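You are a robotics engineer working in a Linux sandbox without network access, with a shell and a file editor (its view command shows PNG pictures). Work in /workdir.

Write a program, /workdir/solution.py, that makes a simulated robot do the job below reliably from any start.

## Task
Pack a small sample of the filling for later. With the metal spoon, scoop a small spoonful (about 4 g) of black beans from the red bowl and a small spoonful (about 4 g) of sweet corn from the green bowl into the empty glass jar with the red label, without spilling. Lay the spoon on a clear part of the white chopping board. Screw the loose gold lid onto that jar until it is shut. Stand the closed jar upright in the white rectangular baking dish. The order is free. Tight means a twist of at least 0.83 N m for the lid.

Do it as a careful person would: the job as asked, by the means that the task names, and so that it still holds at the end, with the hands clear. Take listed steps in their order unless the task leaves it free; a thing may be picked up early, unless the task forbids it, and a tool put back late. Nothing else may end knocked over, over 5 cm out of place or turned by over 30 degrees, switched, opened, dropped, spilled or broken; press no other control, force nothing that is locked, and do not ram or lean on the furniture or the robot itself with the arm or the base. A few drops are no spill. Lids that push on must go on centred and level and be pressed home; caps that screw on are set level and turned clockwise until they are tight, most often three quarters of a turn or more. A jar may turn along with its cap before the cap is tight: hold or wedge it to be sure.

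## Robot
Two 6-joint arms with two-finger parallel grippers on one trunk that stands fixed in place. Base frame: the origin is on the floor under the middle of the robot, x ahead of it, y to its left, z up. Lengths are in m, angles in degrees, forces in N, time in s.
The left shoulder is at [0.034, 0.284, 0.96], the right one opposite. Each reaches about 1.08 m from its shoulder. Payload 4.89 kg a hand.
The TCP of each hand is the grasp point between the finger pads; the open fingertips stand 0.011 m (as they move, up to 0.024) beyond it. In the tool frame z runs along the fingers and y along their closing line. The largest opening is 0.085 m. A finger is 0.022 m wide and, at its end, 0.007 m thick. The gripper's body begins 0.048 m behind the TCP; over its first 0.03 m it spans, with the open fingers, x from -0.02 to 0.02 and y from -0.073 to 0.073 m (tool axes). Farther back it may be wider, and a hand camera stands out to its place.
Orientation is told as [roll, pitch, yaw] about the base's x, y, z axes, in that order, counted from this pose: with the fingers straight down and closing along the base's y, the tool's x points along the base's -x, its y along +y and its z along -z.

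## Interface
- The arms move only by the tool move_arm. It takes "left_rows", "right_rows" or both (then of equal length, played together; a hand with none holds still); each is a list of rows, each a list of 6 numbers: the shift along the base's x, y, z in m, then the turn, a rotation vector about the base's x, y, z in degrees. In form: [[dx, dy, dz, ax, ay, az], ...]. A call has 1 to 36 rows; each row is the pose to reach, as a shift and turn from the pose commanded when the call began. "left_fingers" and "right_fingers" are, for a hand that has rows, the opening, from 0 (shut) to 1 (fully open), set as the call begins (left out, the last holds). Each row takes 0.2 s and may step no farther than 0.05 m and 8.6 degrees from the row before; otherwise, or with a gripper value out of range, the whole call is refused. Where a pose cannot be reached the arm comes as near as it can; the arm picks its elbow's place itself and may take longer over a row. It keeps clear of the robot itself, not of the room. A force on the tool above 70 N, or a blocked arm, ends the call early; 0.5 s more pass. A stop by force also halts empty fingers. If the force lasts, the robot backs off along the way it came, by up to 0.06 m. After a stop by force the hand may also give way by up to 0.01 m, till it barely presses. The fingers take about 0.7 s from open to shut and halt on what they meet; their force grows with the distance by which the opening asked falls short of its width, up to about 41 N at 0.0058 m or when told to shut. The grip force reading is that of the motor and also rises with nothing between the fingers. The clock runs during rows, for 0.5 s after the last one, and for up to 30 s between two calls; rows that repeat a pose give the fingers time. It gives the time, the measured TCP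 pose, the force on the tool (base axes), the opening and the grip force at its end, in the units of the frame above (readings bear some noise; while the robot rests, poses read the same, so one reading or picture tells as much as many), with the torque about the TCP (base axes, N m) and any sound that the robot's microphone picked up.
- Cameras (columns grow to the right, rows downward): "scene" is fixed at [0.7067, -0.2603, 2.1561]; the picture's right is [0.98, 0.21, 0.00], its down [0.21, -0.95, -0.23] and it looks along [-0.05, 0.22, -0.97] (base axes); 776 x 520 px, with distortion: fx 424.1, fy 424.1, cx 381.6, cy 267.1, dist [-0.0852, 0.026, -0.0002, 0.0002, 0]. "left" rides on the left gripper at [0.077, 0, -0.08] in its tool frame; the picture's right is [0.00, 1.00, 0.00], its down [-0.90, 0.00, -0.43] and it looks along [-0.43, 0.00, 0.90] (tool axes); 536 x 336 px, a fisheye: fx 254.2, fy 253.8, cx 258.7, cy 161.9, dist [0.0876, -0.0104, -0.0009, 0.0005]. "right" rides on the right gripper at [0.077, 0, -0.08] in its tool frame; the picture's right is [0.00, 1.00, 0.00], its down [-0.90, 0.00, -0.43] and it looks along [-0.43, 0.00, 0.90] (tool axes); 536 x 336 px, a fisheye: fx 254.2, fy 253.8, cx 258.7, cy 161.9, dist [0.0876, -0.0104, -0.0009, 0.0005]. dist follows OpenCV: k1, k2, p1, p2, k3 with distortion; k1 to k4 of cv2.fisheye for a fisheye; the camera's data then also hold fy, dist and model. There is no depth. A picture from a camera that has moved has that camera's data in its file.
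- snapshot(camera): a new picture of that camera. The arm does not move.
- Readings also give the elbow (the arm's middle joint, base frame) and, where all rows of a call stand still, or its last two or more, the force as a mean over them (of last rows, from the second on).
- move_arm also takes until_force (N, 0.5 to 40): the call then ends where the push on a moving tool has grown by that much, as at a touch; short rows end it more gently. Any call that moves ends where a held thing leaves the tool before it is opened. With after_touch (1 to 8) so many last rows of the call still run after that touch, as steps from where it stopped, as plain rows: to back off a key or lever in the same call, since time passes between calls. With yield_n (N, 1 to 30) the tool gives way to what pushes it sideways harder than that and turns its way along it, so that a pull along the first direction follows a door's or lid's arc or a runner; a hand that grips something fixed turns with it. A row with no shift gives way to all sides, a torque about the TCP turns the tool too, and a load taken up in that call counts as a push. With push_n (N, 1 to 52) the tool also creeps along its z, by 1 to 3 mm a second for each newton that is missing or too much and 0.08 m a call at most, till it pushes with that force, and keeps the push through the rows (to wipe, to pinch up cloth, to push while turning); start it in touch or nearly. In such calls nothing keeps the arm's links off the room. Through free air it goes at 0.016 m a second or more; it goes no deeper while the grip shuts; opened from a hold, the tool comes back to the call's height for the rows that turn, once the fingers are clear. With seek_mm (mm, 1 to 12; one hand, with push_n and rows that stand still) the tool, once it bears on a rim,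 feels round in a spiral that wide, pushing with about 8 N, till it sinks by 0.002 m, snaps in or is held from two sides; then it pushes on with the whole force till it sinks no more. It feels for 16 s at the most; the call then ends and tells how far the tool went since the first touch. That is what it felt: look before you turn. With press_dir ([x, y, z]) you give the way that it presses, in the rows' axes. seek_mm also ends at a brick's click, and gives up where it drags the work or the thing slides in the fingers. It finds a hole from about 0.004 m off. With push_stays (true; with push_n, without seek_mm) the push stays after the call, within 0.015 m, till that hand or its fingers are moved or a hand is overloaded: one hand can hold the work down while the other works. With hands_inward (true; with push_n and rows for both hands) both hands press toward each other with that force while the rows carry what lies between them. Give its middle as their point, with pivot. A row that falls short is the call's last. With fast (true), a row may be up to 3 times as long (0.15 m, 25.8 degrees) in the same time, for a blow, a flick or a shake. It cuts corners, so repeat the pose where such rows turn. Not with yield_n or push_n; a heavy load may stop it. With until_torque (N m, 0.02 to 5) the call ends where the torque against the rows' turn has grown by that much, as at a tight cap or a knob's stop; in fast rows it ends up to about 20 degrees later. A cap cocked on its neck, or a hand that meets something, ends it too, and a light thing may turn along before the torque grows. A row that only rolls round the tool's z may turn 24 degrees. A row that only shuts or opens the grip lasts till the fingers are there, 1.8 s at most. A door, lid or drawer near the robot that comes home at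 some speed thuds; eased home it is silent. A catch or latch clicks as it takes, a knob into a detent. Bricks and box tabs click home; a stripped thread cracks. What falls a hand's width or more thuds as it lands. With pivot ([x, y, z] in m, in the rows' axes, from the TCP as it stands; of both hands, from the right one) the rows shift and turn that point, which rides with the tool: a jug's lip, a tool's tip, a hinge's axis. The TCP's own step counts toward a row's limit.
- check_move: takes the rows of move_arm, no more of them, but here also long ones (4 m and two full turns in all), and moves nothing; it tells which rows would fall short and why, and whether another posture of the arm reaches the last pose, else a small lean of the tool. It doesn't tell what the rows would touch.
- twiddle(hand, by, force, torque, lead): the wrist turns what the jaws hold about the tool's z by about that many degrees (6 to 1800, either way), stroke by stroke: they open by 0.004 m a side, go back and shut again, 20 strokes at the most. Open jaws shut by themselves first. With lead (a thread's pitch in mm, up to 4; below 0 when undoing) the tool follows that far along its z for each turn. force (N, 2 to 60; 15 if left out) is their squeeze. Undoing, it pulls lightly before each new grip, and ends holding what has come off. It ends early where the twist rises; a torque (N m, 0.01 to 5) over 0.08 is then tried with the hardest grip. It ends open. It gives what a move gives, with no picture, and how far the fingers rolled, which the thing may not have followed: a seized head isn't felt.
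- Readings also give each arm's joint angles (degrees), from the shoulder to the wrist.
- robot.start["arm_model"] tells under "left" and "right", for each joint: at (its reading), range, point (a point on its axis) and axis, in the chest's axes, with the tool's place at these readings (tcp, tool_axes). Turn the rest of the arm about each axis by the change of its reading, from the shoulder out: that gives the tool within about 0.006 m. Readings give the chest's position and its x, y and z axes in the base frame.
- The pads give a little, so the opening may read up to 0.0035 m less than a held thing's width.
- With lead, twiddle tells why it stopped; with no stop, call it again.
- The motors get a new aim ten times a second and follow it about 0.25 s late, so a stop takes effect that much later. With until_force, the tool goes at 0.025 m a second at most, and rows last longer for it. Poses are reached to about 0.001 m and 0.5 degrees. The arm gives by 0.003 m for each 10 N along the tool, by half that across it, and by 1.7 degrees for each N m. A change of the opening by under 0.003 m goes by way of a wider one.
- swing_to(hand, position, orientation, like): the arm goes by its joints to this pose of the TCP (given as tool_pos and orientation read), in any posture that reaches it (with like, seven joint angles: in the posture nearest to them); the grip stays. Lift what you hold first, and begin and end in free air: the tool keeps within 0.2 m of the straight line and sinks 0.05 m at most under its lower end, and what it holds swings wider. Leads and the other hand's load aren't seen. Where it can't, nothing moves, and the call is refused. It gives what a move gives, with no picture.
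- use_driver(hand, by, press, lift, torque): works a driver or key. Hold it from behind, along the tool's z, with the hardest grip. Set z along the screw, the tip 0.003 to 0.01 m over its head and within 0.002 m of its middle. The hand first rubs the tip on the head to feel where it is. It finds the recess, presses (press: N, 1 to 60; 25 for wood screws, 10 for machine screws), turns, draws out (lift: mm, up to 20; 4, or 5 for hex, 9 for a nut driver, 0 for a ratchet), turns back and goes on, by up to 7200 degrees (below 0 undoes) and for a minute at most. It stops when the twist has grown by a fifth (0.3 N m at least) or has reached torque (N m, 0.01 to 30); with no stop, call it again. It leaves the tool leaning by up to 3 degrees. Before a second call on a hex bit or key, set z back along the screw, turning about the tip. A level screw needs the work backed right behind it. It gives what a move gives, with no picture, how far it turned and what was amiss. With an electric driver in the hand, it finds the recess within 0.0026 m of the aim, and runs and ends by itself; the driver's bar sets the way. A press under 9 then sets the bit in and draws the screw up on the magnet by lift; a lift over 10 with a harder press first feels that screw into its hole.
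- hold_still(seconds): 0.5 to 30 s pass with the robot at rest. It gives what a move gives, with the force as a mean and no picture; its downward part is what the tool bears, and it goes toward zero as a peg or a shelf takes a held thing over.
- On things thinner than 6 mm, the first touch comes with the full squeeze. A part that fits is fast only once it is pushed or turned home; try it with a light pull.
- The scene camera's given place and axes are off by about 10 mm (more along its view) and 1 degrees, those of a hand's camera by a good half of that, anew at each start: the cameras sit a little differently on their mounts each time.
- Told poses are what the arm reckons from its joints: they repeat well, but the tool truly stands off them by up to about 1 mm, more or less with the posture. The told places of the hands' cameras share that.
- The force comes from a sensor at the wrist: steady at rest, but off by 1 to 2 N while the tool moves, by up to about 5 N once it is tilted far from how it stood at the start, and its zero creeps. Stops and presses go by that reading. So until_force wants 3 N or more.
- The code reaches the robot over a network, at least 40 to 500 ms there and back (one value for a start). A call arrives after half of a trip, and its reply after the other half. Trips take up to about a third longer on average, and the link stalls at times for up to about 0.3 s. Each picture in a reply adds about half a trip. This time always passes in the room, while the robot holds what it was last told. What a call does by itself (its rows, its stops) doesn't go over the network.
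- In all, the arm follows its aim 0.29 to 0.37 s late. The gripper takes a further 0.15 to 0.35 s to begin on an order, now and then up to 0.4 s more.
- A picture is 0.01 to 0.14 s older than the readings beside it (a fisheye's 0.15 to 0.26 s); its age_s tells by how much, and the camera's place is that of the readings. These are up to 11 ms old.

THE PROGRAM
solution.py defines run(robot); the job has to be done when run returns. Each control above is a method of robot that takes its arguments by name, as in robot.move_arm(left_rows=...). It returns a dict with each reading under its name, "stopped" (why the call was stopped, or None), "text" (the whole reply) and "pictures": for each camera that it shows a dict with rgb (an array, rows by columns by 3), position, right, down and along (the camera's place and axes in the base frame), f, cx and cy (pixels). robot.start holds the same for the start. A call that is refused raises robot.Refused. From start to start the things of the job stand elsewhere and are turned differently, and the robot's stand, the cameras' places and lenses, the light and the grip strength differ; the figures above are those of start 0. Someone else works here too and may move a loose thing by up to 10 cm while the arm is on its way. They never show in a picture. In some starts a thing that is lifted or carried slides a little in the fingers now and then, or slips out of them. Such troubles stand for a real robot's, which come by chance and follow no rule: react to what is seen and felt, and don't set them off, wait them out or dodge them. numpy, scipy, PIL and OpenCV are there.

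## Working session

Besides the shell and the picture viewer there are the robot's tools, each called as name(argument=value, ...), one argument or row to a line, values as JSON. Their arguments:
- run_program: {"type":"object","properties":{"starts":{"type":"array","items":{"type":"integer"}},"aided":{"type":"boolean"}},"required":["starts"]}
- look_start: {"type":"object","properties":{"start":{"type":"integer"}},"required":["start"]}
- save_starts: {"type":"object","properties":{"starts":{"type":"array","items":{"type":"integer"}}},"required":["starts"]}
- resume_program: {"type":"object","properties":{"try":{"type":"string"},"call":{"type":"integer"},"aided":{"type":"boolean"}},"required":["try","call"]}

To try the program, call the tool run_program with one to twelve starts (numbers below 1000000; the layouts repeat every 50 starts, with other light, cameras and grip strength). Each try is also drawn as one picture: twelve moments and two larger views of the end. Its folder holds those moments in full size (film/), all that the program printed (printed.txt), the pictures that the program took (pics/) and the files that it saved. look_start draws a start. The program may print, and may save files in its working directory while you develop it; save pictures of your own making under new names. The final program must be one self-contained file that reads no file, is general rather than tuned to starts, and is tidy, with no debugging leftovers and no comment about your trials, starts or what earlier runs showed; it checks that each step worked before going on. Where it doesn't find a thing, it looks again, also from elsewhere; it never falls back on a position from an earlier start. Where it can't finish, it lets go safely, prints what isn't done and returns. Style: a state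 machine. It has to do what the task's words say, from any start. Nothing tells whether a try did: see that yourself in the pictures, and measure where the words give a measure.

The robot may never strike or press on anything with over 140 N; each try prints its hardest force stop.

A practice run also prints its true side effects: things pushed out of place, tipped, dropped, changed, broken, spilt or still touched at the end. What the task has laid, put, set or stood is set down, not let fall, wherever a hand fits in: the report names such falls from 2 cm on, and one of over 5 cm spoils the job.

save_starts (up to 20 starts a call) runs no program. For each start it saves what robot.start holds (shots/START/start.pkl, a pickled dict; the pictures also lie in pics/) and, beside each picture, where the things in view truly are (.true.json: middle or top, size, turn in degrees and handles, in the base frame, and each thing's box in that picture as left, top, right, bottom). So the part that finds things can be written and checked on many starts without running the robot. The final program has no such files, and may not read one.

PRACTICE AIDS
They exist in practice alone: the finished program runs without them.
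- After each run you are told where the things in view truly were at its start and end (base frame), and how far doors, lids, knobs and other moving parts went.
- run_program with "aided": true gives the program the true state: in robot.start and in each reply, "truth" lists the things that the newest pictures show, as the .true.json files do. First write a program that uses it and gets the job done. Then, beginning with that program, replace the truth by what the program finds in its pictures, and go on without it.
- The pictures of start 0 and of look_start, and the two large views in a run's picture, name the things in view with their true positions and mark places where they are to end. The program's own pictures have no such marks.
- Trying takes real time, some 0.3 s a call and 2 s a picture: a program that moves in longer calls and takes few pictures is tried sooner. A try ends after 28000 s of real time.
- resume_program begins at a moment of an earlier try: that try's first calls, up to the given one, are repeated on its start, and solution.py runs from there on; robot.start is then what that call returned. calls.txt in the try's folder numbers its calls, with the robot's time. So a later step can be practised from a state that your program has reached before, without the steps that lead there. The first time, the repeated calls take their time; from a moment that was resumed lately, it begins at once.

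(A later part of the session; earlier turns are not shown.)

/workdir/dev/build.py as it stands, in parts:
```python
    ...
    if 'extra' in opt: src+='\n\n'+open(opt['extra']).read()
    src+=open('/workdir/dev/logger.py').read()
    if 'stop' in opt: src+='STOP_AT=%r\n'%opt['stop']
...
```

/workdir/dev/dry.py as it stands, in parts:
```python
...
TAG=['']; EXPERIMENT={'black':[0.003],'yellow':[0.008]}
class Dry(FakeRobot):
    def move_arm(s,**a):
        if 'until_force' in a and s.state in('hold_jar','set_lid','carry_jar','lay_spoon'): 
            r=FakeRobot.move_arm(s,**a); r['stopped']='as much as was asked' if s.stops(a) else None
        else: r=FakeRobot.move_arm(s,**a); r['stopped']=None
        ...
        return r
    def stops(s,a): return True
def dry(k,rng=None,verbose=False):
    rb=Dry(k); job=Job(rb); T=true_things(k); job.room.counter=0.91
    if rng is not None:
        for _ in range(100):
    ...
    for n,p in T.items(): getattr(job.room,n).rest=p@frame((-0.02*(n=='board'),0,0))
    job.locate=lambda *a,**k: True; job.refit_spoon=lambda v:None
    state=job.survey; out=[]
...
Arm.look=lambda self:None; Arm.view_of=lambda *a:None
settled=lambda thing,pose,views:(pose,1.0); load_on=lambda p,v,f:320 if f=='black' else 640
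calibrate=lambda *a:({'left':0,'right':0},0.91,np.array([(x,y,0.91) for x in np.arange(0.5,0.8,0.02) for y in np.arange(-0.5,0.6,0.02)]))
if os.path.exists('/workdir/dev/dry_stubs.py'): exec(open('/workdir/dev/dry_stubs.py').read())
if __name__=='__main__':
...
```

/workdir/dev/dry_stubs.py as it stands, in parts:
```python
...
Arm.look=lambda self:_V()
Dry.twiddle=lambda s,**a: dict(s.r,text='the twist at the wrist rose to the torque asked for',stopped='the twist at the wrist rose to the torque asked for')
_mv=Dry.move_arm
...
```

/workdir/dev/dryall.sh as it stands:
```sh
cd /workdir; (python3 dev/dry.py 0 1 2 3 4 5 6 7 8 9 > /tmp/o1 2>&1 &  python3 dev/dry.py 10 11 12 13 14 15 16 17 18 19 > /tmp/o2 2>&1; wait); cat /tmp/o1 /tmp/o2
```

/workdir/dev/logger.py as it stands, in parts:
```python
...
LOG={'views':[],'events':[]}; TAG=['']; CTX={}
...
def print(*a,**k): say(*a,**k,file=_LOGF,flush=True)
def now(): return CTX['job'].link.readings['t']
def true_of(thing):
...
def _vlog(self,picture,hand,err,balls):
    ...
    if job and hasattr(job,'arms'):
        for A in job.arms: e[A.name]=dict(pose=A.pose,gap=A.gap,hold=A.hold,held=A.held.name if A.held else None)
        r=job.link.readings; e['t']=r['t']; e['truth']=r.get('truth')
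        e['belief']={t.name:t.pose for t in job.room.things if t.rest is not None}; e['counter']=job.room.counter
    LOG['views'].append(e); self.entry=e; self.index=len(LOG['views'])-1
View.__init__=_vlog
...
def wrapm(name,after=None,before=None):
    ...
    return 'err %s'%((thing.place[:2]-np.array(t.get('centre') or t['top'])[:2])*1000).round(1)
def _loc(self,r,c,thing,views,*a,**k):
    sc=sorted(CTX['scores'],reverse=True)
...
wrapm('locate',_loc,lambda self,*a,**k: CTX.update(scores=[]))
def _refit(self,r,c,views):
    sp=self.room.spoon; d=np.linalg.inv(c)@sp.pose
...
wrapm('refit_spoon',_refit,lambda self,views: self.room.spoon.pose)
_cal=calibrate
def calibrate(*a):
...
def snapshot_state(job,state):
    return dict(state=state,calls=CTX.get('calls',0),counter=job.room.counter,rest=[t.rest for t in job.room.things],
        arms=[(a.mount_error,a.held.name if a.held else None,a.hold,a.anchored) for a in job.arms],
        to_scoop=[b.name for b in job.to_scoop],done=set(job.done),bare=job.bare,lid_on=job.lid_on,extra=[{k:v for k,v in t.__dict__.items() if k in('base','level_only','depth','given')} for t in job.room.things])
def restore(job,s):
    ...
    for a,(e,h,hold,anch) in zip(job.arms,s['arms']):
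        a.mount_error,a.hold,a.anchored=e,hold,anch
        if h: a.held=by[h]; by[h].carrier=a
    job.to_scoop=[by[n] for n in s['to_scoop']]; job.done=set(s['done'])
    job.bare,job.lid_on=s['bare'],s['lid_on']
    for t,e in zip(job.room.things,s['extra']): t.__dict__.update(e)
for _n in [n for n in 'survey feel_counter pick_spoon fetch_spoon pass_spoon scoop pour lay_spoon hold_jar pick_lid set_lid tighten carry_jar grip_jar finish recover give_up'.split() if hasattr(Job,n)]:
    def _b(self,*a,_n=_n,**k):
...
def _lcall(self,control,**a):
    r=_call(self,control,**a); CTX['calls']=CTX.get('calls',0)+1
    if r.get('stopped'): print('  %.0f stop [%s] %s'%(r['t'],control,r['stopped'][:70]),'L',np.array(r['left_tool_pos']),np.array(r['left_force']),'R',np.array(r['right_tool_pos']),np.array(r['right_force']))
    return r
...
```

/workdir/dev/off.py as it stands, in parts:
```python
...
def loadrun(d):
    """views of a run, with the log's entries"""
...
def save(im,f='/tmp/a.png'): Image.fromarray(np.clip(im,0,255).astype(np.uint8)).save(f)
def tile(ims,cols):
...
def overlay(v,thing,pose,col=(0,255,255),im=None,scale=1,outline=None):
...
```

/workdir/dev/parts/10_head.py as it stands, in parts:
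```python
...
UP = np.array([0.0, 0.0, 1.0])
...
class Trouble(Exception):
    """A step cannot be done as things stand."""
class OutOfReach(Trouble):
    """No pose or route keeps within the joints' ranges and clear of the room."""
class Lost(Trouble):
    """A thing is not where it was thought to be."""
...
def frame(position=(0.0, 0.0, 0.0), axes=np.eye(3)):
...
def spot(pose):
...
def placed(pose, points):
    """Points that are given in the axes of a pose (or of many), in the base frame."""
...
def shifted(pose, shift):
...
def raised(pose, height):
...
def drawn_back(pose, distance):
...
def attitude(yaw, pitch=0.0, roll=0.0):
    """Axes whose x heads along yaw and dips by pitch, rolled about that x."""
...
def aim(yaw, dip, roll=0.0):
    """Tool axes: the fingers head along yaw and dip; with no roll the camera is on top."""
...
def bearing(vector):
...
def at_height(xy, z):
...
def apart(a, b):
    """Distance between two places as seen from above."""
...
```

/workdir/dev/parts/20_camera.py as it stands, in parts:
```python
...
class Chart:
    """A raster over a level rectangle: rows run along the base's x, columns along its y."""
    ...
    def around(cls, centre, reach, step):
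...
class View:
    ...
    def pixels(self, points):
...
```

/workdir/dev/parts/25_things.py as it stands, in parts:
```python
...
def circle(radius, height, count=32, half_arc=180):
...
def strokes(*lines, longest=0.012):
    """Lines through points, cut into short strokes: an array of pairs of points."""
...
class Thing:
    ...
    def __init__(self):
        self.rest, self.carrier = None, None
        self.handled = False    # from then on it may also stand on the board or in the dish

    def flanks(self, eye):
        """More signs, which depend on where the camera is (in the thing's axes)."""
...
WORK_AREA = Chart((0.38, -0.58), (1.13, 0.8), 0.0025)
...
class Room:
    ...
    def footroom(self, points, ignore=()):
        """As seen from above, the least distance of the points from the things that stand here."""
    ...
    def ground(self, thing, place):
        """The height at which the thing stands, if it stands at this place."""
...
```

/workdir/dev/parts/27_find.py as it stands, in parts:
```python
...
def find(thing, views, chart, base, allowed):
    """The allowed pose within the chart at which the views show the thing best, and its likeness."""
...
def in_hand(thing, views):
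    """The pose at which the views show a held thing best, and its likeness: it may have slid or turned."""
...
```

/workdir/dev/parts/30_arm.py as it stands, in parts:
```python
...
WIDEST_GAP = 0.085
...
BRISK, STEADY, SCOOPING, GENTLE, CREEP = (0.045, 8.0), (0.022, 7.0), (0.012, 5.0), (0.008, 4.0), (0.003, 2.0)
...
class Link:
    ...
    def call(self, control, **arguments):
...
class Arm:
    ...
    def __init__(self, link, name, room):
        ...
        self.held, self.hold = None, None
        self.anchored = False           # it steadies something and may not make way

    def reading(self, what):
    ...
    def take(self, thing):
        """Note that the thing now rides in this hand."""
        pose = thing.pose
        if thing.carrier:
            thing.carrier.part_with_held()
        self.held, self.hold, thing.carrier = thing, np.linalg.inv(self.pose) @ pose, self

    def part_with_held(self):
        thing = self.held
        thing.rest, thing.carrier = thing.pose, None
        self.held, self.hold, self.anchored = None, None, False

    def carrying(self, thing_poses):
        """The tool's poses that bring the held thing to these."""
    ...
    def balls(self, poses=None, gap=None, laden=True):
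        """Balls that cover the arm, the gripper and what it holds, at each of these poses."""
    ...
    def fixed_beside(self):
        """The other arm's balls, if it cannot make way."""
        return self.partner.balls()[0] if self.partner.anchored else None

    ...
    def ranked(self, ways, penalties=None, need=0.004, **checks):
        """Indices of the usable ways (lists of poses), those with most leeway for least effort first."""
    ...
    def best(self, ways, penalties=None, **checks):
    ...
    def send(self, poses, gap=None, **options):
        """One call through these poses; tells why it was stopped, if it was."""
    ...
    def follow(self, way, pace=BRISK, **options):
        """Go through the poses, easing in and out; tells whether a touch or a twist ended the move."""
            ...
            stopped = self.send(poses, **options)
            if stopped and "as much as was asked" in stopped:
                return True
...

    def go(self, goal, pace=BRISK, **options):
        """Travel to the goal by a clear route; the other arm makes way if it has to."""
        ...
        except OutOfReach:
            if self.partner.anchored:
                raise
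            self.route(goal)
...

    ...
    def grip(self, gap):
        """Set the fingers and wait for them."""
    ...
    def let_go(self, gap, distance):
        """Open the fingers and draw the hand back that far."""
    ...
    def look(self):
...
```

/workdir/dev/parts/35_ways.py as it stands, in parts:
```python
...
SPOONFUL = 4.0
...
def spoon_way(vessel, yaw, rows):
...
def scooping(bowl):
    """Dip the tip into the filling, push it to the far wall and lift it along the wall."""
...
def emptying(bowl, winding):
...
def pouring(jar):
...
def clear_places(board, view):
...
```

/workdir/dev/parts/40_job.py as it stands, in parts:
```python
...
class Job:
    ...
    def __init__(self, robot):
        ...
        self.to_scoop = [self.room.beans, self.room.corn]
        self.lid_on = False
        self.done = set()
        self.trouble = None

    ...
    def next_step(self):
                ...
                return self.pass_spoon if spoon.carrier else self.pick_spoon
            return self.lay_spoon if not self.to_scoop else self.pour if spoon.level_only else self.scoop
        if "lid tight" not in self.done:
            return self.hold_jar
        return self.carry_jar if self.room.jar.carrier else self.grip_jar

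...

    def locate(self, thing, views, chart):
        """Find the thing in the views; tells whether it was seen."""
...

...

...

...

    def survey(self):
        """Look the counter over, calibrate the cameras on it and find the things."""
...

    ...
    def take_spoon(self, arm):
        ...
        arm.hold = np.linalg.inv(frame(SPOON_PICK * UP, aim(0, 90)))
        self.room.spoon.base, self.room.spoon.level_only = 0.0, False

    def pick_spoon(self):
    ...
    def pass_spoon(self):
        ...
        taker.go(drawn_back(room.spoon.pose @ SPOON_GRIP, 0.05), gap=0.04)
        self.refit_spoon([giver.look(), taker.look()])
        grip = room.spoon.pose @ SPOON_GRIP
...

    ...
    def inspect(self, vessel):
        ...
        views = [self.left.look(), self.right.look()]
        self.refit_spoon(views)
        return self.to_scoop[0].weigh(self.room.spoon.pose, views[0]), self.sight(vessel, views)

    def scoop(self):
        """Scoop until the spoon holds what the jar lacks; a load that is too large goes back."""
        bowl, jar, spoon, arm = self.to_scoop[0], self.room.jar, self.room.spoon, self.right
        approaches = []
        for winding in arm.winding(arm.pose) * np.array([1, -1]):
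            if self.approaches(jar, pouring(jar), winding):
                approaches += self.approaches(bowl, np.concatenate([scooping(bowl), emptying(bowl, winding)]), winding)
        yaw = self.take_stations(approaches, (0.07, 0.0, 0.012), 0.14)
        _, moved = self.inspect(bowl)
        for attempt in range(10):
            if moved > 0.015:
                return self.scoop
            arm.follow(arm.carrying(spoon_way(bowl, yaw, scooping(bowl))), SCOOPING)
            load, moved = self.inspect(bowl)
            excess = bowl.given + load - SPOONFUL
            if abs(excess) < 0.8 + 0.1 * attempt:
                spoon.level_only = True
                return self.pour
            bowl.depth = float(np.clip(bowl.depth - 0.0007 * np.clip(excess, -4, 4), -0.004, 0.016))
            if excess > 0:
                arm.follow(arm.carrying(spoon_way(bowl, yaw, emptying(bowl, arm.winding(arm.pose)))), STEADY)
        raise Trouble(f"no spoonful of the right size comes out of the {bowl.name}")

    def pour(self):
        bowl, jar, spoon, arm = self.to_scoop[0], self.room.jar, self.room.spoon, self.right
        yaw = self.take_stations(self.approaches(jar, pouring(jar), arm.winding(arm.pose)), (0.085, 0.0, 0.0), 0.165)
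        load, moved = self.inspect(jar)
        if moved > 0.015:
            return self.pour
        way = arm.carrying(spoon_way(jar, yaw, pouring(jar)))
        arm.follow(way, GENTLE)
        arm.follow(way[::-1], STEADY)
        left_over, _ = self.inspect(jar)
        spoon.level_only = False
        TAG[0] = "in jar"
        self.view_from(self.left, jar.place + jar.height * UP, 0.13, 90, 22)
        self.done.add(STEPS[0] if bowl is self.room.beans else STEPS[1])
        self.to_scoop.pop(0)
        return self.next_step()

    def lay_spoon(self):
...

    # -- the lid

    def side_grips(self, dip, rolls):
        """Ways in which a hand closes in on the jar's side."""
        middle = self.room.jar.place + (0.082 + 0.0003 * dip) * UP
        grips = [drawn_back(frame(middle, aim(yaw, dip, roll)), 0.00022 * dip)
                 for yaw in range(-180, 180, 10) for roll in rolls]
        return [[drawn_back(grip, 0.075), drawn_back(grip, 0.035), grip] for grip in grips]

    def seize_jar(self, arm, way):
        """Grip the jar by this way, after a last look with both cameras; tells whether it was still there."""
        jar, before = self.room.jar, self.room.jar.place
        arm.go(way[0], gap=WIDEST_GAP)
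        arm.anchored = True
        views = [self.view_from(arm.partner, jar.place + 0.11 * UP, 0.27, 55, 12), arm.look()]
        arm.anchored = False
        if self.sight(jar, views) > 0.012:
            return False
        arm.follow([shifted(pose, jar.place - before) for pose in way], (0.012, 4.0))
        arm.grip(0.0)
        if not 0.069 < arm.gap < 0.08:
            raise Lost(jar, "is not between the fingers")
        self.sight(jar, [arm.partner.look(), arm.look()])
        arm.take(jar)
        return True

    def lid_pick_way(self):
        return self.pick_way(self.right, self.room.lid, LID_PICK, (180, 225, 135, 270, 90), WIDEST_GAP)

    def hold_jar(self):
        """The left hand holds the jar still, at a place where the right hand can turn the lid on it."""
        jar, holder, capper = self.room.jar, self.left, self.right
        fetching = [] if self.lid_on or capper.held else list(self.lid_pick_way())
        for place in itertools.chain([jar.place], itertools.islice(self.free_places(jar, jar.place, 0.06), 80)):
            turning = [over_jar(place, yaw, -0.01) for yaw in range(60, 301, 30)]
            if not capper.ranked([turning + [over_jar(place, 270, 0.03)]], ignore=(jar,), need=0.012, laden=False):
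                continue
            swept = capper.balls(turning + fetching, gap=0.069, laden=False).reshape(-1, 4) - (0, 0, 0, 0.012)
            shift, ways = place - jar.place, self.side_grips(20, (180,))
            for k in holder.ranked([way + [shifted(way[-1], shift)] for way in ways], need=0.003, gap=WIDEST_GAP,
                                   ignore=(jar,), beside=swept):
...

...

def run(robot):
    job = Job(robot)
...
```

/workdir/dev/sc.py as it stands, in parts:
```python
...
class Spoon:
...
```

```bash
cd /workdir; cat > /tmp/t26.py <<'E'
import sys; sys.path.insert(0,'/workdir/dev')
exec(open('/workdir/dev/off.py').read())
vs,log=loadrun('runs/016_start50'); ims=[]
for i in (24,25):
    v=vs[i]; P=v.log['belief']['lid']
    im=overlay(v,None,P,scale=5,outline=strokes(circle(0.0305,0.0145,60),circle(0.0305,0.0,60)))
    c=(v.pixels(spot(P)+0.007*UP)*5).astype(int); ims.append(im[c[1]-380:c[1]+380,c[0]-390:c[0]+390])
for i in (24,25):
    v=vs[i]; P=v.log['belief']['lid']; im=cv2.resize(v.tints['yellow']*255,None,fx=5,fy=5)
    c=(v.pixels(spot(P)+0.007*UP)*5).astype(int); ims.append(im[c[1]-380:c[1]+380,c[0]-390:c[0]+390])
save(tile(ims,2),'/tmp/lid.png')
E
python3 /tmp/t26.py
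```

```text
(no output)
```

View /tmp/lid.png

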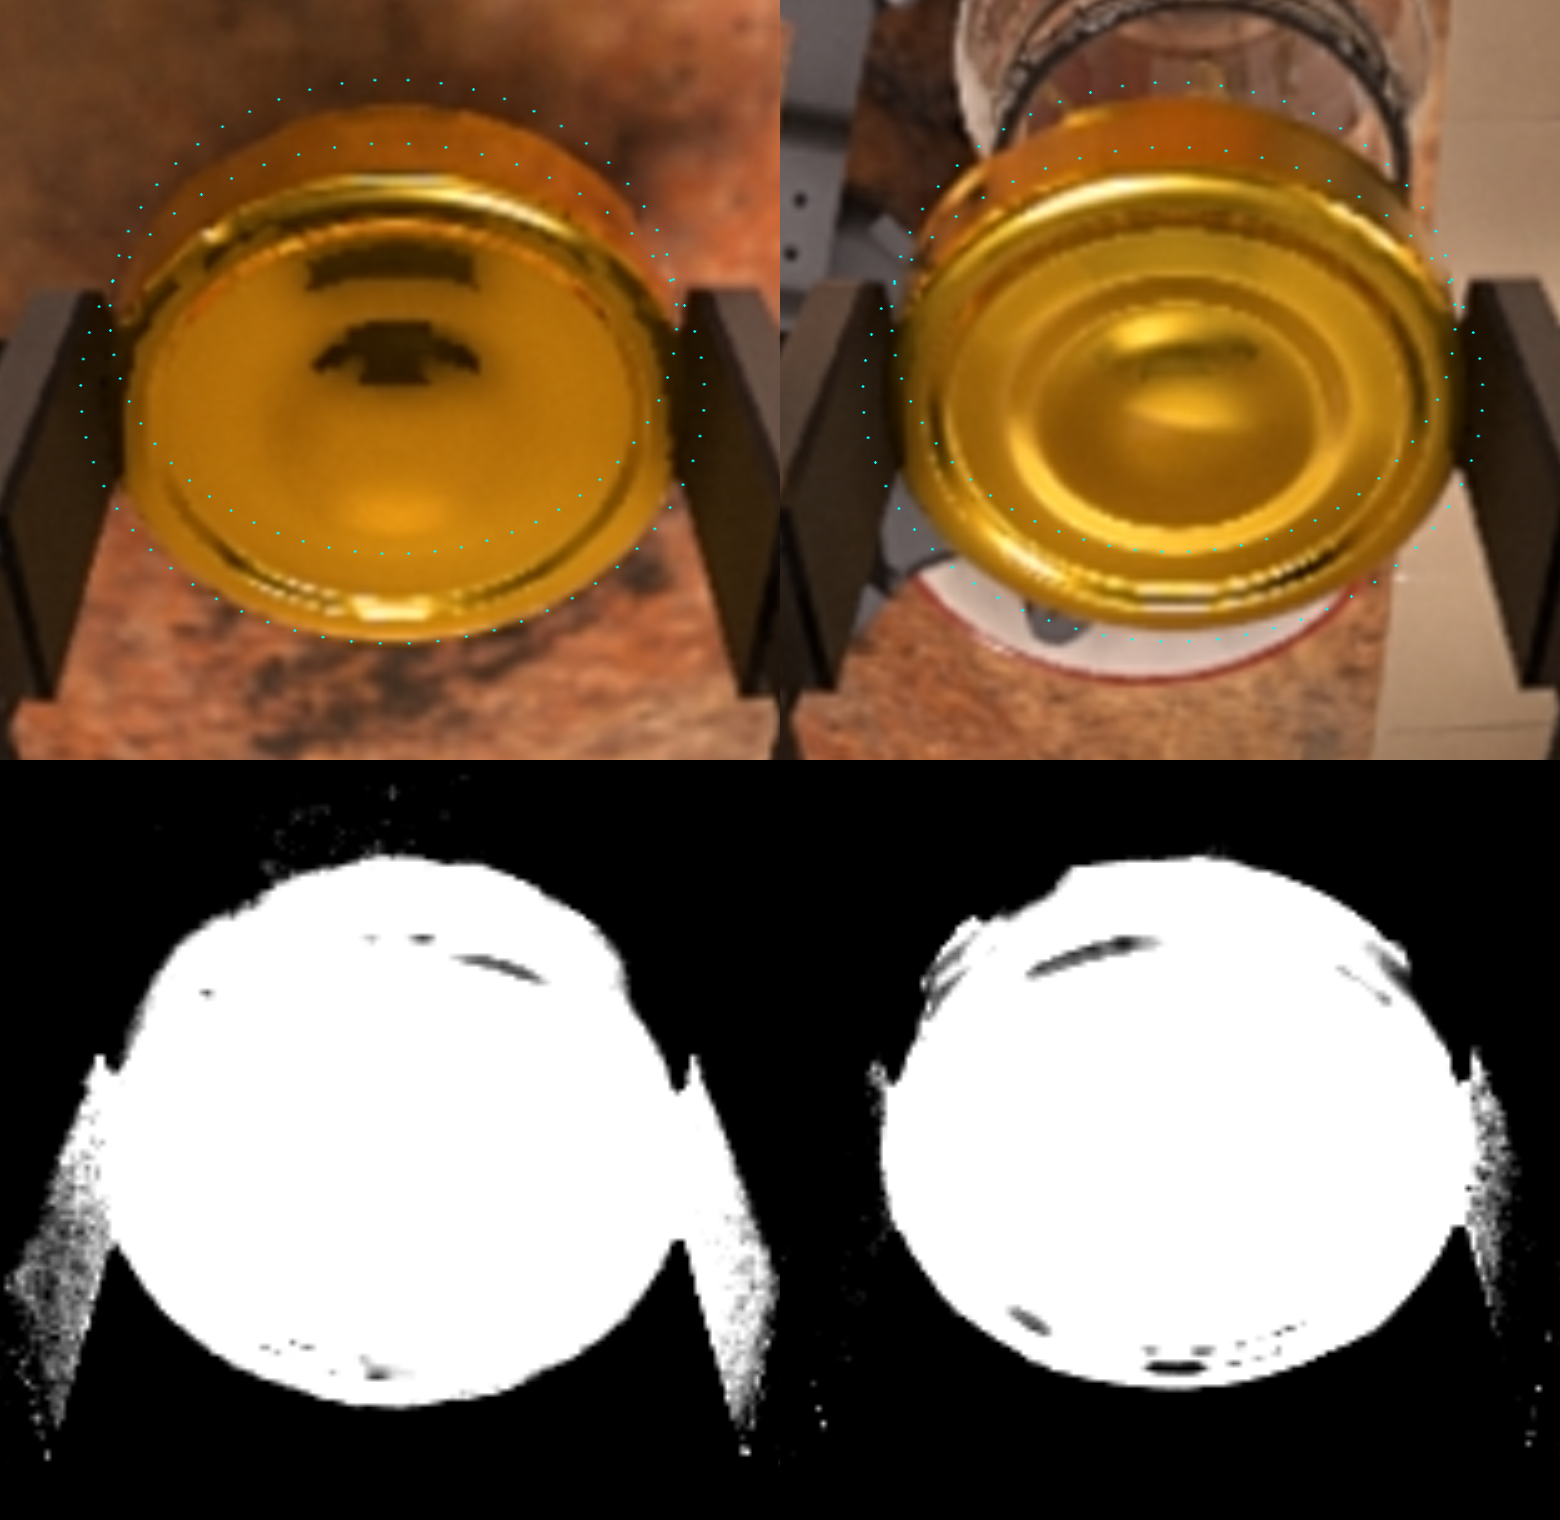

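```bash
cd /workdir; cp dev/parts/40_job.py /tmp/40_old.py; python3 - <<'E'
p='dev/parts/30_arm.py'; s=open(p).read()
s=s.replace('''        self.anchored = False           # it steadies something and may not make way
''','''        self.grounded = False           # what it holds stands firm and may be let go
''')
s=s.replace("self.held, self.hold, self.anchored = None, None, False","self.held, self.hold, self.grounded = None, None, False")
s=s.replace('''        """The other arm's balls, if it cannot make way."""
        return self.partner.balls()[0] if self.partner.anchored else None''','''        """The other arm's balls, if it holds something and so does not make way."""
        return self.partner.balls()[0] if self.partner.held else None''')
s=s.replace("            if self.partner.anchored:\n","            if self.partner.held:\n")
s=s.replace('''        pose = thing.pose
        if thing.carrier:
            thing.carrier.part_with_held()
        self.held, self.hold, thing.carrier = thing, np.linalg.inv(self.pose) @ pose, self
''','''        pose = thing.pose
        if thing.carrier:
            thing.carrier.part_with_held()
        if len(thing.yaws) == 1:
            pose = frame(spot(pose), attitude(bearing(self.pose[:3, 1]) - 90))
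        self.held, self.hold = thing, np.linalg.inv(self.pose) @ pose
        thing.carrier, thing.handled = self, True
''')
s=s.replace('''if stopped and "as much as was asked" in stopped:''','''if stopped and "asked" in stopped:''')
open(p,'w').write(s)

p='dev/parts/40_job.py'; s=open(p).read()
def sub(a,b,new):
    global s
    i=s.index(a); j=s.index(b,i) if b else len(s)
    s=s[:i]+new+s[j:]
sub("TIGHT = ","STEPS = ","""SEATED, CLOSED = 0.005, 0.009           # how far the lid is over the rim once it sits on the neck, and when shut
TIGHT = 1.05                            # N m: the twist to which the lid is turned
""")
s=s.replace('''        self.lid_on = False
''','''        self.spoonful = False           # the spoon holds what the jar lacks
        self.lid_turn = None            # how far the lid has been turned since it was set on the neck
''')
s=s.replace("self.pour if spoon.level_only else self.scoop","self.pour if self.spoonful else self.scoop")
s=s.replace('''            return self.hold_jar
        return self.carry_jar''','''            if not self.left.grounded:
                return self.hold_jar
            return self.tighten if self.lid_turn is not None else self.set_lid if self.right.held else self.pick_lid
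        return self.carry_jar''')
sub("    def locate(","    def survey(",'''    def locate(self, thing, views, chart, ruled_out=()):
        """Find the thing in the views; tells whether it was seen."""
        room = self.room
        may_touch = (thing, room.board, room.dish) if thing.handled else (thing,)

        def allowed(pose):
            return room.footroom(spot(pose), may_touch) > 0 and all(apart(spot(pose), place) > 0.03 for place in ruled_out)

        def standing(pose, reach):
            foot = frame(at_height(spot(pose), room.ground(thing, spot(pose))), attitude(bearing(pose[:3, 0])))
            return settled(thing, foot, views, reach=reach)

        pose, score = find(thing, views, chart, room.counter, allowed)
        fits = [standing(pose, 0.009 * thing.handled)] if score else []
        fits += [standing(thing.rest, 0.0)] if thing.rest is not None and not ruled_out else []
        pose, score = max(fits, key=lambda fit: fit[1], default=(None, 0.0))
        if score >= thing.plain:
            thing.rest = pose
        return score >= thing.plain

    def sight(self, thing, views):
        """Find the thing again near its last place; tells how far it has moved."""
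        before = thing.place
        if not self.locate(thing, views, Chart.around(before, 0.13, 0.0025)):
            raise Lost(thing, "is not to be seen at its place")
        return apart(before, thing.place)

    def search(self, thing):
        """Look for a thing round its last place, and then all over the counter, from ever other sides."""
        if thing.rest is not None:
            thing.rest = frame(at_height(thing.place, self.room.ground(thing, thing.place)), attitude(thing.yaw))
            views = []
            for arm, elevation in itertools.product(self.arms, (70, 50)):
                with contextlib.suppress(OutOfReach):
                    if not arm.held:
                        views.append(self.view_from(arm, thing.place + thing.height / 2 * UP, 0.34, elevation))
                        if self.locate(thing, views, Chart.around(thing.place, 0.2, 0.0025)):
                            return
            if views:
                thing.ruled_out.append(thing.place)
        for shift, turn in (((0.0, 0.0, 0.0), 0), ((0.05, 0.08, -0.02), 25), ((-0.03, -0.08, 0.0), -25)):
            views = self.tour(shift, turn)
            if views and self.locate(thing, views, WORK_AREA, thing.ruled_out):
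                return
        raise Trouble(f"the {thing.name} is nowhere to be seen")

    def refit(self, thing, views):
        """Find how a thing sits in the hand."""
        pose, score = in_hand(thing, views)
        if score < 0.5:
            raise Trouble(f"the {thing.name} is not to be seen in the hand")
        thing.carrier.hold = np.linalg.inv(thing.carrier.pose) @ pose

''')
s=s.replace("self.refit_spoon([giver.look(), taker.look()])","self.refit(room.spoon, [giver.look(), taker.look()])").replace("self.refit_spoon(views)","self.refit(self.room.spoon, views)")
s=s.replace("        self.room.spoon.base, self.room.spoon.level_only = 0.0, False\n","        self.room.spoon.level_only = self.spoonful = False\n")
sub("    def scoop(self):","    # -- the lid",'''    def scoop(self):
        """Scoop until the spoon holds what the jar lacks; a load that is too large goes back."""
        bowl, jar, spoon, arm = self.to_scoop[0], self.room.jar, self.room.spoon, self.right
        approaches = []
        for winding in arm.winding(arm.pose) * np.array([1] if spoon.level_only else [1, -1]):
            if self.approaches(jar, pouring(jar), winding):
                approaches += self.approaches(bowl, np.concatenate([scooping(bowl), emptying(bowl, winding)]), winding)
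        yaw = self.take_stations(approaches, (0.07, 0.0, 0.012), 0.14)
        _, moved = self.inspect(bowl)
        for attempt in range(10):
            if moved > 0.015:
                return self.scoop
            spoon.level_only = True
            arm.follow(arm.carrying(spoon_way(bowl, yaw, scooping(bowl))), SCOOPING)
            load, moved = self.inspect(bowl)
            excess = bowl.given + load - SPOONFUL
            if abs(excess) < 0.8 + 0.1 * attempt:
                self.spoonful = True
                return self.pour
            bowl.depth = float(np.clip(bowl.depth - 0.0007 * np.clip(excess, -4, 4), -0.004, 0.016))
            if excess > 0 and moved < 0.015:
                arm.follow(arm.carrying(spoon_way(bowl, yaw, emptying(bowl, arm.winding(arm.pose)))), STEADY)
        raise Trouble(f"no spoonful of the right size comes out of the {bowl.name}")

    def pour(self):
        """Tip the spoon into the jar's mouth, until it is seen to be empty."""
        bowl, jar, spoon, arm = self.to_scoop[0], self.room.jar, self.room.spoon, self.right
        yaw = self.take_stations(self.approaches(jar, pouring(jar), arm.winding(arm.pose)), (0.085, 0.0, 0.0), 0.165)
        load, moved = self.inspect(jar)
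        if moved > 0.015:
            return self.pour
        way = arm.carrying(spoon_way(jar, yaw, pouring(jar)))
        arm.follow(way, GENTLE)
        arm.follow(way[::-1], STEADY)
        left_over, _ = self.inspect(jar)
        spoon.level_only = self.spoonful = False
        TAG[0] = "in jar"
        self.view_from(self.left, jar.place + jar.height * UP, 0.13, 90, 22)
        self.done.add(STEPS[0] if bowl is self.room.beans else STEPS[1])
        self.to_scoop.pop(0)
        return self.next_step()

    def spoon_lay_way(self, places):
        """The best of these places (pose, margin) for the spoon, and the right hand's way to lay it there."""
        options = [(rest, margin, pitch) for rest, margin in places for pitch in (14, 22, 30)]
        ways = [laying(self.right.hold, rest, pitch) for rest, _, pitch in options]
        for k in self.right.ranked([way[:2] + [raised(way[-1], 0.02)] for way in ways],
                                   [0.0003 * pitch - min(margin, 0.03) for _, margin, pitch in options],
                                   need=0.015, laden=False, gap=0.04):
            return options[k][0], ways[k]
        raise OutOfReach("no clear place for the spoon is within reach")

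    def release_spoon(self, rest, way):
        self.right.follow([raised(way[1], 0.008)], STEADY)
        self.right.follow(way[1:], (0.005, 4.0), until_force=8)
        self.right.let_go(0.04, 0.05)
        self.room.spoon.rest = rest

    def lay_spoon(self):
        """Lay the spoon where the board is bare, and see that it lies there."""
        board, spoon, arm = self.room.board, self.room.spoon, self.right
        view = self.view_from(self.left, board.place, 0.4, 58)
        self.sight(board, [view])
        self.left.rest()
        places = sorted(clear_places(board, view), key=lambda place: apart(spot(place[0]), arm.base) - 10 * place[1])
        rest, way = self.spoon_lay_way(places[:150])
        arm.go(way[0])
        views = [self.view_from(self.left, board.place, 0.4, 58), arm.look()]
        if self.sight(board, views[:1]) > 0.01:
            return self.lay_spoon
        self.refit(spoon, views)
        self.release_spoon(*self.spoon_lay_way([(rest, 0.0)]))
        arm.grip(WIDEST_GAP)
        if self.sight(spoon, [self.left.look(), self.view_from(arm, spoon.place, 0.24, 65)]) > 0.02:
            return self.pick_spoon
        self.done.add("spoon on the board")
        return self.next_step()

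''')
sub("    # -- the lid","def run(robot):",'''    # -- the lid

    def side_grips(self, dip):
        """Ways in which a hand closes in on the jar's side, its camera below it."""
        middle = self.room.jar.place + (0.082 + 0.0003 * dip) * UP
        grips = [drawn_back(frame(middle, aim(yaw, dip, 180)), 0.00022 * dip) for yaw in range(-180, 180, 10)]
        return [[drawn_back(grip, 0.085), drawn_back(grip, 0.055), drawn_back(grip, 0.025), grip] for grip in grips]

    def seize_jar(self, arm, way):
        """Close in on the jar by this way, steering by the hand's camera, and grip it."""
        jar, before = self.room.jar, self.room.jar.place
        arm.go(way[0], gap=WIDEST_GAP)
        for pose in (way[1], way[-1]):
            seen, score = settled(jar, jar.rest, [arm.look()], jar.outline, 0.009)
            if score < 0.42:
                raise Lost(jar, "is not in front of the hand")
            jar.rest = seen
            arm.follow([shifted(pose, jar.place - before)], (0.012, 4.0))
        arm.grip(0.0)
        if not 0.069 < arm.gap < 0.08:
            raise Lost(jar, "is not between the fingers")
        arm.take(jar)

    def lid_pick_way(self):
        return self.pick_way(self.right, self.room.lid, LID_PICK, (180, 225, 135, 270, 90), WIDEST_GAP)

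    def hold_jar(self):
        """The left hand holds the jar still, at a place where the right hand can turn the lid on it."""
        jar, holder, capper = self.room.jar, self.left, self.right
        if holder.held:
            self.put_aside(holder)
        if capper.held:
            capper.rest()
        fetching = list(self.lid_pick_way()) if self.lid_turn is None and not capper.held else []
        for place in itertools.chain([jar.place], itertools.islice(self.free_places(jar, jar.place, 0.06), 80)):
            turning = [over_jar(place, yaw, -0.01) for yaw in range(60, 301, 30)]
            if not capper.ranked([turning + [over_jar(place, 270, 0.03)]], ignore=(jar,), need=0.012, laden=False):
                continue
            swept = capper.balls(turning + fetching, gap=0.069, laden=False).reshape(-1, 4) - (0, 0, 0, 0.012)
            shift, ways = place - jar.place, self.side_grips(20)
            for k in holder.ranked([way + [shifted(way[-1], shift)] for way in ways], need=0.003, gap=WIDEST_GAP,
                                   ignore=(jar,), beside=swept):
                self.seize_jar(holder, ways[k])
                if shift.any():
                    holder.follow([raised(holder.pose, 0.015)], GENTLE)
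                    self.set_down(holder, shifted(ways[k][-1], shift))
                holder.grounded = True
                return self.next_step()
        raise OutOfReach("the hands cannot reach the jar and the lid together")

    def pick_lid(self):
        self.pick(self.right, self.room.lid, self.lid_pick_way, WIDEST_GAP, (0.055, 0.066))
        TAG[0] = "lid in hand"
        self.right.look()
        return self.set_lid

    def set_lid(self):
        """Set the lid on the neck, press it level, and turn it until the thread has it."""
        arm, jar, lid = self.right, self.room.jar, self.room.lid
        arm.go(over_jar(jar.place, 270, 0.03), STEADY)
        arm.look()
        on_rim = frame(jar.place + jar.height * UP, lid.pose[:3, :3])
        arm.follow(arm.carrying([raised(on_rim, 0.006)]), GENTLE)
        arm.follow(arm.carrying([raised(on_rim, -0.015)]), CREEP, until_force=5)
        print("lid at", on_rim[2, 3] - lid.place[2], arm.reading("force"))
        arm.send(arm.pose[None], push_n=15, seek_mm=5)
        print("lid at", on_rim[2, 3] - lid.place[2], arm.reading("force"), arm.reading("ft_torque"), lid.place - spot(on_rim))
        if on_rim[2, 3] - lid.place[2] < SEATED:
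            raise Trouble("the lid does not go over the neck")
        arm.grounded, self.lid_turn = True, 0.0
        for _ in range(4):
            if arm.follow(arm.carrying([lid.pose @ frame(axes=attitude(-45))]), (0.01, 8.0), push_n=6, until_torque=0.5):
                return self.undo_lid
            self.lid_turn += 45
            print("lid at", on_rim[2, 3] - lid.place[2], arm.reading("force"), arm.reading("ft_torque"))
        self.left.hold = np.linalg.inv(self.left.pose) @ shifted(jar.pose, (lid.place - jar.place) * (1, 1, 0))
        arm.part_with_held()
        lid.rest = None
        return self.tighten

    def tighten(self):
        """Turn the lid on, stroke by stroke, until the twist has risen far enough."""
        arm, jar = self.right, self.room.jar
        grasp = over_jar(jar.place, 180, -CLOSED)
        arm.grip(WIDEST_GAP)
        if np.linalg.norm(spot(arm.pose) - spot(grasp)) > 0.008:
            arm.go(raised(grasp, 0.04))
        arm.follow([grasp], (0.008, 8.0))
        reply = self.link.call("twiddle", hand=arm.name, by=720, force=40, torque=TIGHT, lead=3)
        self.lid_turn += abs(reply["fingers rolled"])
        print("turned", self.lid_turn, reply["stopped"], [k for k in reply if "left" not in k and "right" not in k])
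        if "asked" not in (reply["stopped"] or ""):
            raise Trouble("the lid does not come tight")
        if self.lid_turn < 200:
            return self.undo_lid
        arm.let_go(WIDEST_GAP, 0.04)
        TAG[0] = "lid on"
        arm.look()
        self.done.add("lid tight")
        arm.rest()
        self.left.let_go(WIDEST_GAP, 0.085)
        return self.grip_jar

    def undo_lid(self):
        """Turn a lid that has jammed on the thread off again."""
        arm, lid = self.right, self.room.lid
        if arm.held:
            arm.part_with_held()
        lid.rest = None
        self.link.call("twiddle", hand=arm.name, by=-720, force=40, lead=-3)
        if arm.gap > 0.066:
            raise Trouble("the lid does not come off")
        lid.rest, self.lid_turn = frame(spot(arm.pose) - LID_PICK * UP), None
        arm.take(lid)
        arm.follow([raised(arm.pose, 0.03)], GENTLE)
        raise Trouble("the lid has jammed on the neck")

    # -- the dish

    def into_dish(self, hold):
        """Ways that lower the jar, held like this, to the floor of the dish; and a penalty for each."""
        dish = self.room.dish
        places = placed(dish.pose, [(x, y, dish.floor) for x in (0, -0.04, 0.04) for y in (0, -0.02, 0.02)])
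        feet = [frame(place, attitude(yaw)) for place in places for yaw in range(0, 360, 10)]
        return ([[raised(foot, height) @ np.linalg.inv(hold) for height in (dish.height + 0.02, 0.0)] for foot in feet],
                [0.2 * apart(spot(foot), dish.place) for foot in feet])

    def grip_jar(self):
        """Take the jar so that the hand will clear the dish's rim."""
        jar = self.room.jar
        self.sight(self.room.dish, [self.view_from(self.left, self.room.dish.place, 0.38, 58)])
        for arm, dip in itertools.product(self.arms, (35, 27)):
            ways = self.side_grips(dip)
            for k in arm.ranked(ways, ignore=(jar,), gap=WIDEST_GAP, need=0.008)[:2]:
                if arm.ranked(*self.into_dish(np.linalg.inv(ways[k][-1]) @ jar.pose), ignore=(jar,), gap=0.075):
                    arm.partner.rest()
                    self.seize_jar(arm, ways[k])
                    TAG[0] = "jar gripped"
                    arm.look()
                    arm.follow([raised(arm.pose, 0.015)], GENTLE)
                    return self.carry_jar
        raise OutOfReach("no hand can bring the jar to the dish")

    def carry_jar(self):
        """Stand the jar in the dish, and see that it stands there."""
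        jar, dish = self.room.jar, self.room.dish
        arm = jar.carrier
        above, down = arm.best(*self.into_dish(arm.hold), laden=False)
        arm.go(above, STEADY)
        if self.sight(dish, [self.view_from(arm.partner, dish.place, 0.42, 58)]) > 0.01:
            arm.partner.rest()
            return self.carry_jar
        TAG[0] = "over dish"
        arm.look()
        arm.follow([raised(down, 0.02)], GENTLE)
        if not arm.follow([raised(down, -0.008)], CREEP, until_force=4):
            raise Trouble("the jar meets no floor in the dish")
        arm.let_go(WIDEST_GAP, 0.09)
        self.sight(jar, [self.view_from(arm, jar.place + 0.1 * UP, 0.3, 50)])
        if jar.place[2] < self.room.counter + dish.floor / 2:
            return self.grip_jar
        self.done.add("jar in the dish")
        arm.rest()
        return None

    # -- setbacks

    def put_aside(self, arm):
        """Set down what the hand holds, on the nearest free part of the counter."""
        thing = arm.held
        places = itertools.islice(self.free_places(thing, thing.place, 0.11 if thing is self.room.spoon else 0.06), 40)
        rests = [frame(place, attitude(thing.yaw + turn)) for place in places for turn in (0, -45, 45)]
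        if thing is self.room.spoon and arm is self.right:
            rest, way = self.spoon_lay_way([(rest, 0.0) for rest in rests])
            arm.go(way[0], STEADY)
            self.release_spoon(rest, way)
        else:
            ways = [[raised(pose, 0.02)] for pose in arm.carrying(rests)]
            self.set_down(arm, raised(arm.best(ways, [0.0001 * k for k in range(len(ways))])[0], -0.02))
            arm.let_go(arm.gap + 0.03, 0.07)

    def recover(self):
        """Let go of what stands, back off, and find what has gone astray."""
        trouble, jar = self.trouble, self.room.jar
        for arm in (self.right, self.left):
            if arm.held and not arm.grounded:
                arm.follow([raised(arm.pose, 0.05)], GENTLE)
            elif arm.held is not jar:
                arm.let_go(arm.gap + 0.03, 0.06)
                arm.grip(WIDEST_GAP)
        if self.lid_turn is not None:
            self.room.lid.rest = None
        if isinstance(trouble, Lost):
            self.search(trouble.thing)
        return self.next_step()

    def give_up(self):
        """Put down what the hands hold and tell what is left to do."""
        for arm in (self.right, self.left):
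            with contextlib.suppress(Trouble):
                if arm.held and not arm.grounded:
                    self.put_aside(arm)
                else:
                    arm.let_go(arm.gap + 0.03, 0.07)
        print("Not done:", ", ".join(step for step in STEPS if step not in self.done))
        return None


''')
open(p,'w').write(s)
p='dev/parts/25_things.py'; s=open(p).read()
s=s.replace('''may also stand on the board or in the dish
''','''may also stand on the board or in the dish
        self.ruled_out = []     # places at which a close look has not found it
''')
open(p,'w').write(s)

p='dev/logger.py'; s=open(p).read()
i=s.index("def _refit("); j=s.index("_cal=calibrate")
s=s[:i]+'''def _refit(self,r,c,sp,views):
    d=np.linalg.inv(c)@sp.pose
    for v in views: v.entry['spoon']=sp.pose
    t=true_of(sp)
    print('  %.0f refit %s %.2f views %s shift %s turn %s'%(now(),sp.name,CTX['scores'][-1],[v.index for v in views],(spot(d)*1000).round(1),Rotation.from_matrix(d[:3,:3]).as_rotvec(True).round(1)), 'err %s'%((placed(sp.pose,[(0,0,sp.height/2)])[0]-t['centre'])*1000).round(1) if t else '')
wrapm('refit',_refit,lambda self,sp,views: sp.pose)
'''+s[j:]
s=s.replace("a.hold,a.anchored)","a.hold,a.grounded)").replace("a.mount_error,a.hold,a.anchored=","a.mount_error,a.hold,a.grounded=")
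s=s.replace("lid_on=job.lid_on","lid_turn=job.lid_turn,spoonful=job.spoonful").replace("job.bare,job.lid_on=s['bare'],s['lid_on']","job.bare,job.lid_turn,job.spoonful=s['bare'],s['lid_turn'],s['spoonful']")
s=s.replace("('base','level_only','depth','given')","('handled','level_only','depth','given')").replace("tighten carry_jar","tighten undo_lid carry_jar")
s=s.replace("""    LOG['views'].append(e); self.entry=e""","""        for A in job.arms:
            t=A.held and true_of(A.held)
            if t and A.name==hand: print('  %.0f held %s off %s tilt %s gap %.4f'%(r['t'],A.held.name,((t['centre']-placed(A.held.pose,[(0,0,A.held.height/2)])[0])@A.held.pose[:3,:3]*1000).round(1),t.get('tilt'),A.gap))
    LOG['views'].append(e); self.entry=e""")
s=s.replace("""    if r.get('stopped'): print(""","""    if any('sound' in k or 'heard' in k for k in r): print('  %.0f'%r['t'],{k:r[k] for k in r if 'sound' in k or 'heard' in k})
    if r.get('stopped'): print(""")
s=s.replace("def _loc(self,r,c,thing,views,*a,**k):","""_settled=settled
def settled(thing,pose,views,signs=None,reach=0.0):
    r=_settled(thing,pose,views,signs,reach)
    if signs is not None:
        t=true_of(thing); print('  %.0f own view %s %.2f moved %s'%(now(),thing.name,r[1],((spot(r[0])-spot(pose))*1000).round(1)),'err %s'%((spot(r[0])-t['centre'])[:2]*1000).round(1) if t else '')
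    return r
def _loc(self,r,c,thing,views,*a,**k):""")
open(p,'w').write(s)

p='dev/dry.py'; s=open(p).read()
s=s.replace("job.refit_spoon=lambda v:None","job.refit=lambda *a:None").replace("settled=lambda thing,pose,views:(pose,1.0)","settled=lambda thing,pose,views,*a,**k:(pose,1.0)")
s=s.replace("def stops(s,a): return True","""def stops(s,a):
        for n in('left','right'):
            if n+'_rows' in a and s.state!='lay_spoon': s.r[n+'_tool_pos']=s.r[n+'_tool_pos']+0.008*UP
        return True""").replace("r['stopped']='as much as was asked' if s.stops(a) else None","s.stops(a); r=dict(s.r,stopped='as much as was asked')")
open(p,'w').write(s)
p='dev/dry_stubs.py'; s=open(p).read()
s=s.replace("dict(s.r,text='the twist","dict({**s.r,'fingers rolled':109},text='the twist")
open(p,'w').write(s)
E
time sh dev/dryall.sh
```

```text
0 survey 116 | pick_spoo 25 | pass_spoo 51 | scoop 69 | pour 62 | scoop 46 | pour 87 | lay_spoon 89 | hold_jar 35 | pick_lid 32 | set_lid 74 | tighten 45 | grip_jar 62 | carry_jar 105
1 survey 116 | pick_spoo 39 | pass_spoo 61 | scoop 61 | pour 60 | scoop 45 | pour 70 | lay_spoon 89 | hold_jar 33 | pick_lid 33 | set_lid 73 | tighten 43 | grip_jar 64 | carry_jar 127
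2 survey 117 | pick_spoo 53 | pass_spoo 82 | scoop 64 | pour 69 | scoop 45 | pour 82 | lay_spoon 83 | hold_jar 35 | pick_lid 34 | set_lid 73 | tighten 45 | grip_jar 65 | carry_jar 99
3 survey 118 | pick_spoo 57 | pass_spoo 80 | scoop 75 | pour 61 | scoop 48 | pour 72 | lay_spoon 84 | hold_jar 34 | pick_lid 34 | set_lid 75 | tighten 45 | grip_jar 67 | carry_jar 125
4 survey 117 | pick_spoo 28 | pass_spoo 52 | scoop 80 | pour 61 | scoop 46 | pour 72 | lay_spoon 79 | hold_jar 33 | pick_lid 34 | set_lid 74 | tighten 45 | grip_jar 62 | carry_jar 98
5 survey 117 | pick_spoo 26 | pass_spoo 50 | scoop 65 | pour 70 | scoop 46 | pour 88 | lay_spoon 80 | hold_jar 34 | pick_lid 34 | set_lid 74 | tighten 45 | grip_jar 65 | carry_jar 99
6 survey 115 | pick_spoo 42 | pass_spoo 65 | scoop 63 | pour 60 | scoop 49 | pour 70 | lay_spoon 89 | hold_jar 36 | pick_lid 34 | set_lid 76 | tighten 44 | grip_jar 64 | carry_jar 130
7 survey 114 | pick_spoo 31 | pass_spoo 53 | scoop 69 | pour 73 | scoop 50 | pour 64 | lay_spoon 88 | hold_jar 51 | pick_lid 30 | set_lid 70 | tighten 39 | grip_jar 68 | carry_jar 113
8 survey 113 | pick_spoo 25 | pass_spoo 46 | scoop 109 | pour 84 | scoop 51 | pour 65 | lay_spoon 90 | hold_jar 36 | pick_lid 35 | set_lid 69 | tighten 43 | grip_jar 72 | carry_jar 108
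9 survey 116 | pick_spoo 43 | pass_spoo 66 | scoop 70 | pour 59 | scoop 47 | pour 81 | lay_spoon 87 | hold_jar 36 | pick_lid 32 | set_lid 72 | tighten 46 | grip_jar 62 | carry_jar 109
10 survey 113 | pick_spoo 57 | pass_spoo 81 | scoop 65 | pour 65 | scoop 47 | pour 78 | lay_spoon 91 | hold_jar 59 | pick_lid 32 | set_lid 89 | tighten 46 | grip_jar 58 | carry_jar 122
11 survey 115 | pick_spoo 26 | pass_spoo 46 | scoop 62 | pour 62 | scoop 44 | pour 84 | lay_spoon 86 | hold_jar 33 | pick_lid 32 | set_lid 73 | tighten 45 | grip_jar 65 | carry_jar 121
12 survey 116 | pick_spoo 46 | pass_spoo 68 | scoop 67 | pour 71 | scoop 44 | pour 71 | lay_spoon 83 | hold_jar 36 | pick_lid 34 | set_lid 73 | tighten 42 | grip_jar 68 | carry_jar 99
13 survey 120 | pick_spoo 26 | pass_spoo 48 | scoop 71 | pour 62 | scoop 52 | pour 74 | lay_spoon 88 | hold_jar 33 | pick_lid 32 | set_lid 74 | tighten 43 | grip_jar 65 | carry_jar 122
14 survey 112 | pick_spoo 29 | pass_spoo 51 | scoop 62 | pour 73 | scoop 44 | pour 118(3s) | lay_spoon 80 | hold_jar 39 | pick_lid 33 | set_lid 70 | tighten 41 | grip_jar 69 | carry_jar 109
15 survey 117 | pick_spoo 27 | pass_spoo 48 | scoop 68 | pour 65 | scoop 45 | pour 85 | lay_spoon 83 | hold_jar 36 | pick_lid 34 | set_lid 72 | tighten 45 | grip_jar 64 | carry_jar 126
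16 survey 115 | pick_spoo 43 | pass_spoo 66 | scoop 64 | pour 72 | scoop 46 | pour 75 | lay_spoon 88 | hold_jar 37 | pick_lid 32 | set_lid 73 | tighten 43 | grip_jar 67 | carry_jar 100
17 survey 117 | pick_spoo 46 | pass_spoo 69 | scoop 66 | pour 68 | scoop 49 | pour 58 | lay_spoon 84 | hold_jar 51 | pick_lid 34 | set_lid 74 | tighten 39 | grip_jar 60 | carry_jar 105
18 survey 117 | pick_spoo 41 | pass_spoo 63 | scoop 65 | pour 69 | scoop 47 | pour 90 | lay_spoon 79 | hold_jar 34 | pick_lid 34 | set_lid 72 | tighten 45 | grip_jar 66 | carry_jar 99
19 survey 118 | pick_spoo 24 | pass_spoo 46 | scoop 68 | pour 58 | scoop 45 | pour 107 | lay_spoon 87 | hold_jar 62 | pick_lid 32 | set_lid 87 | tighten 45 | grip_jar 56 | carry_jar 120
real	1m1.340s
user	1m57.668s
sys	0m0.914s
```

```bash
cd /workdir; cat > dev/x_cheap.py <<'E'
_survey=Job.survey
def survey(self):
    _survey(self); self.done|=set(STEPS[:2]); self.to_scoop=[]
    return self.next_step()
Job.survey=survey
E
python3 dev/build.py extra=dev/x_cheap.py
```

```text
(no output)
```

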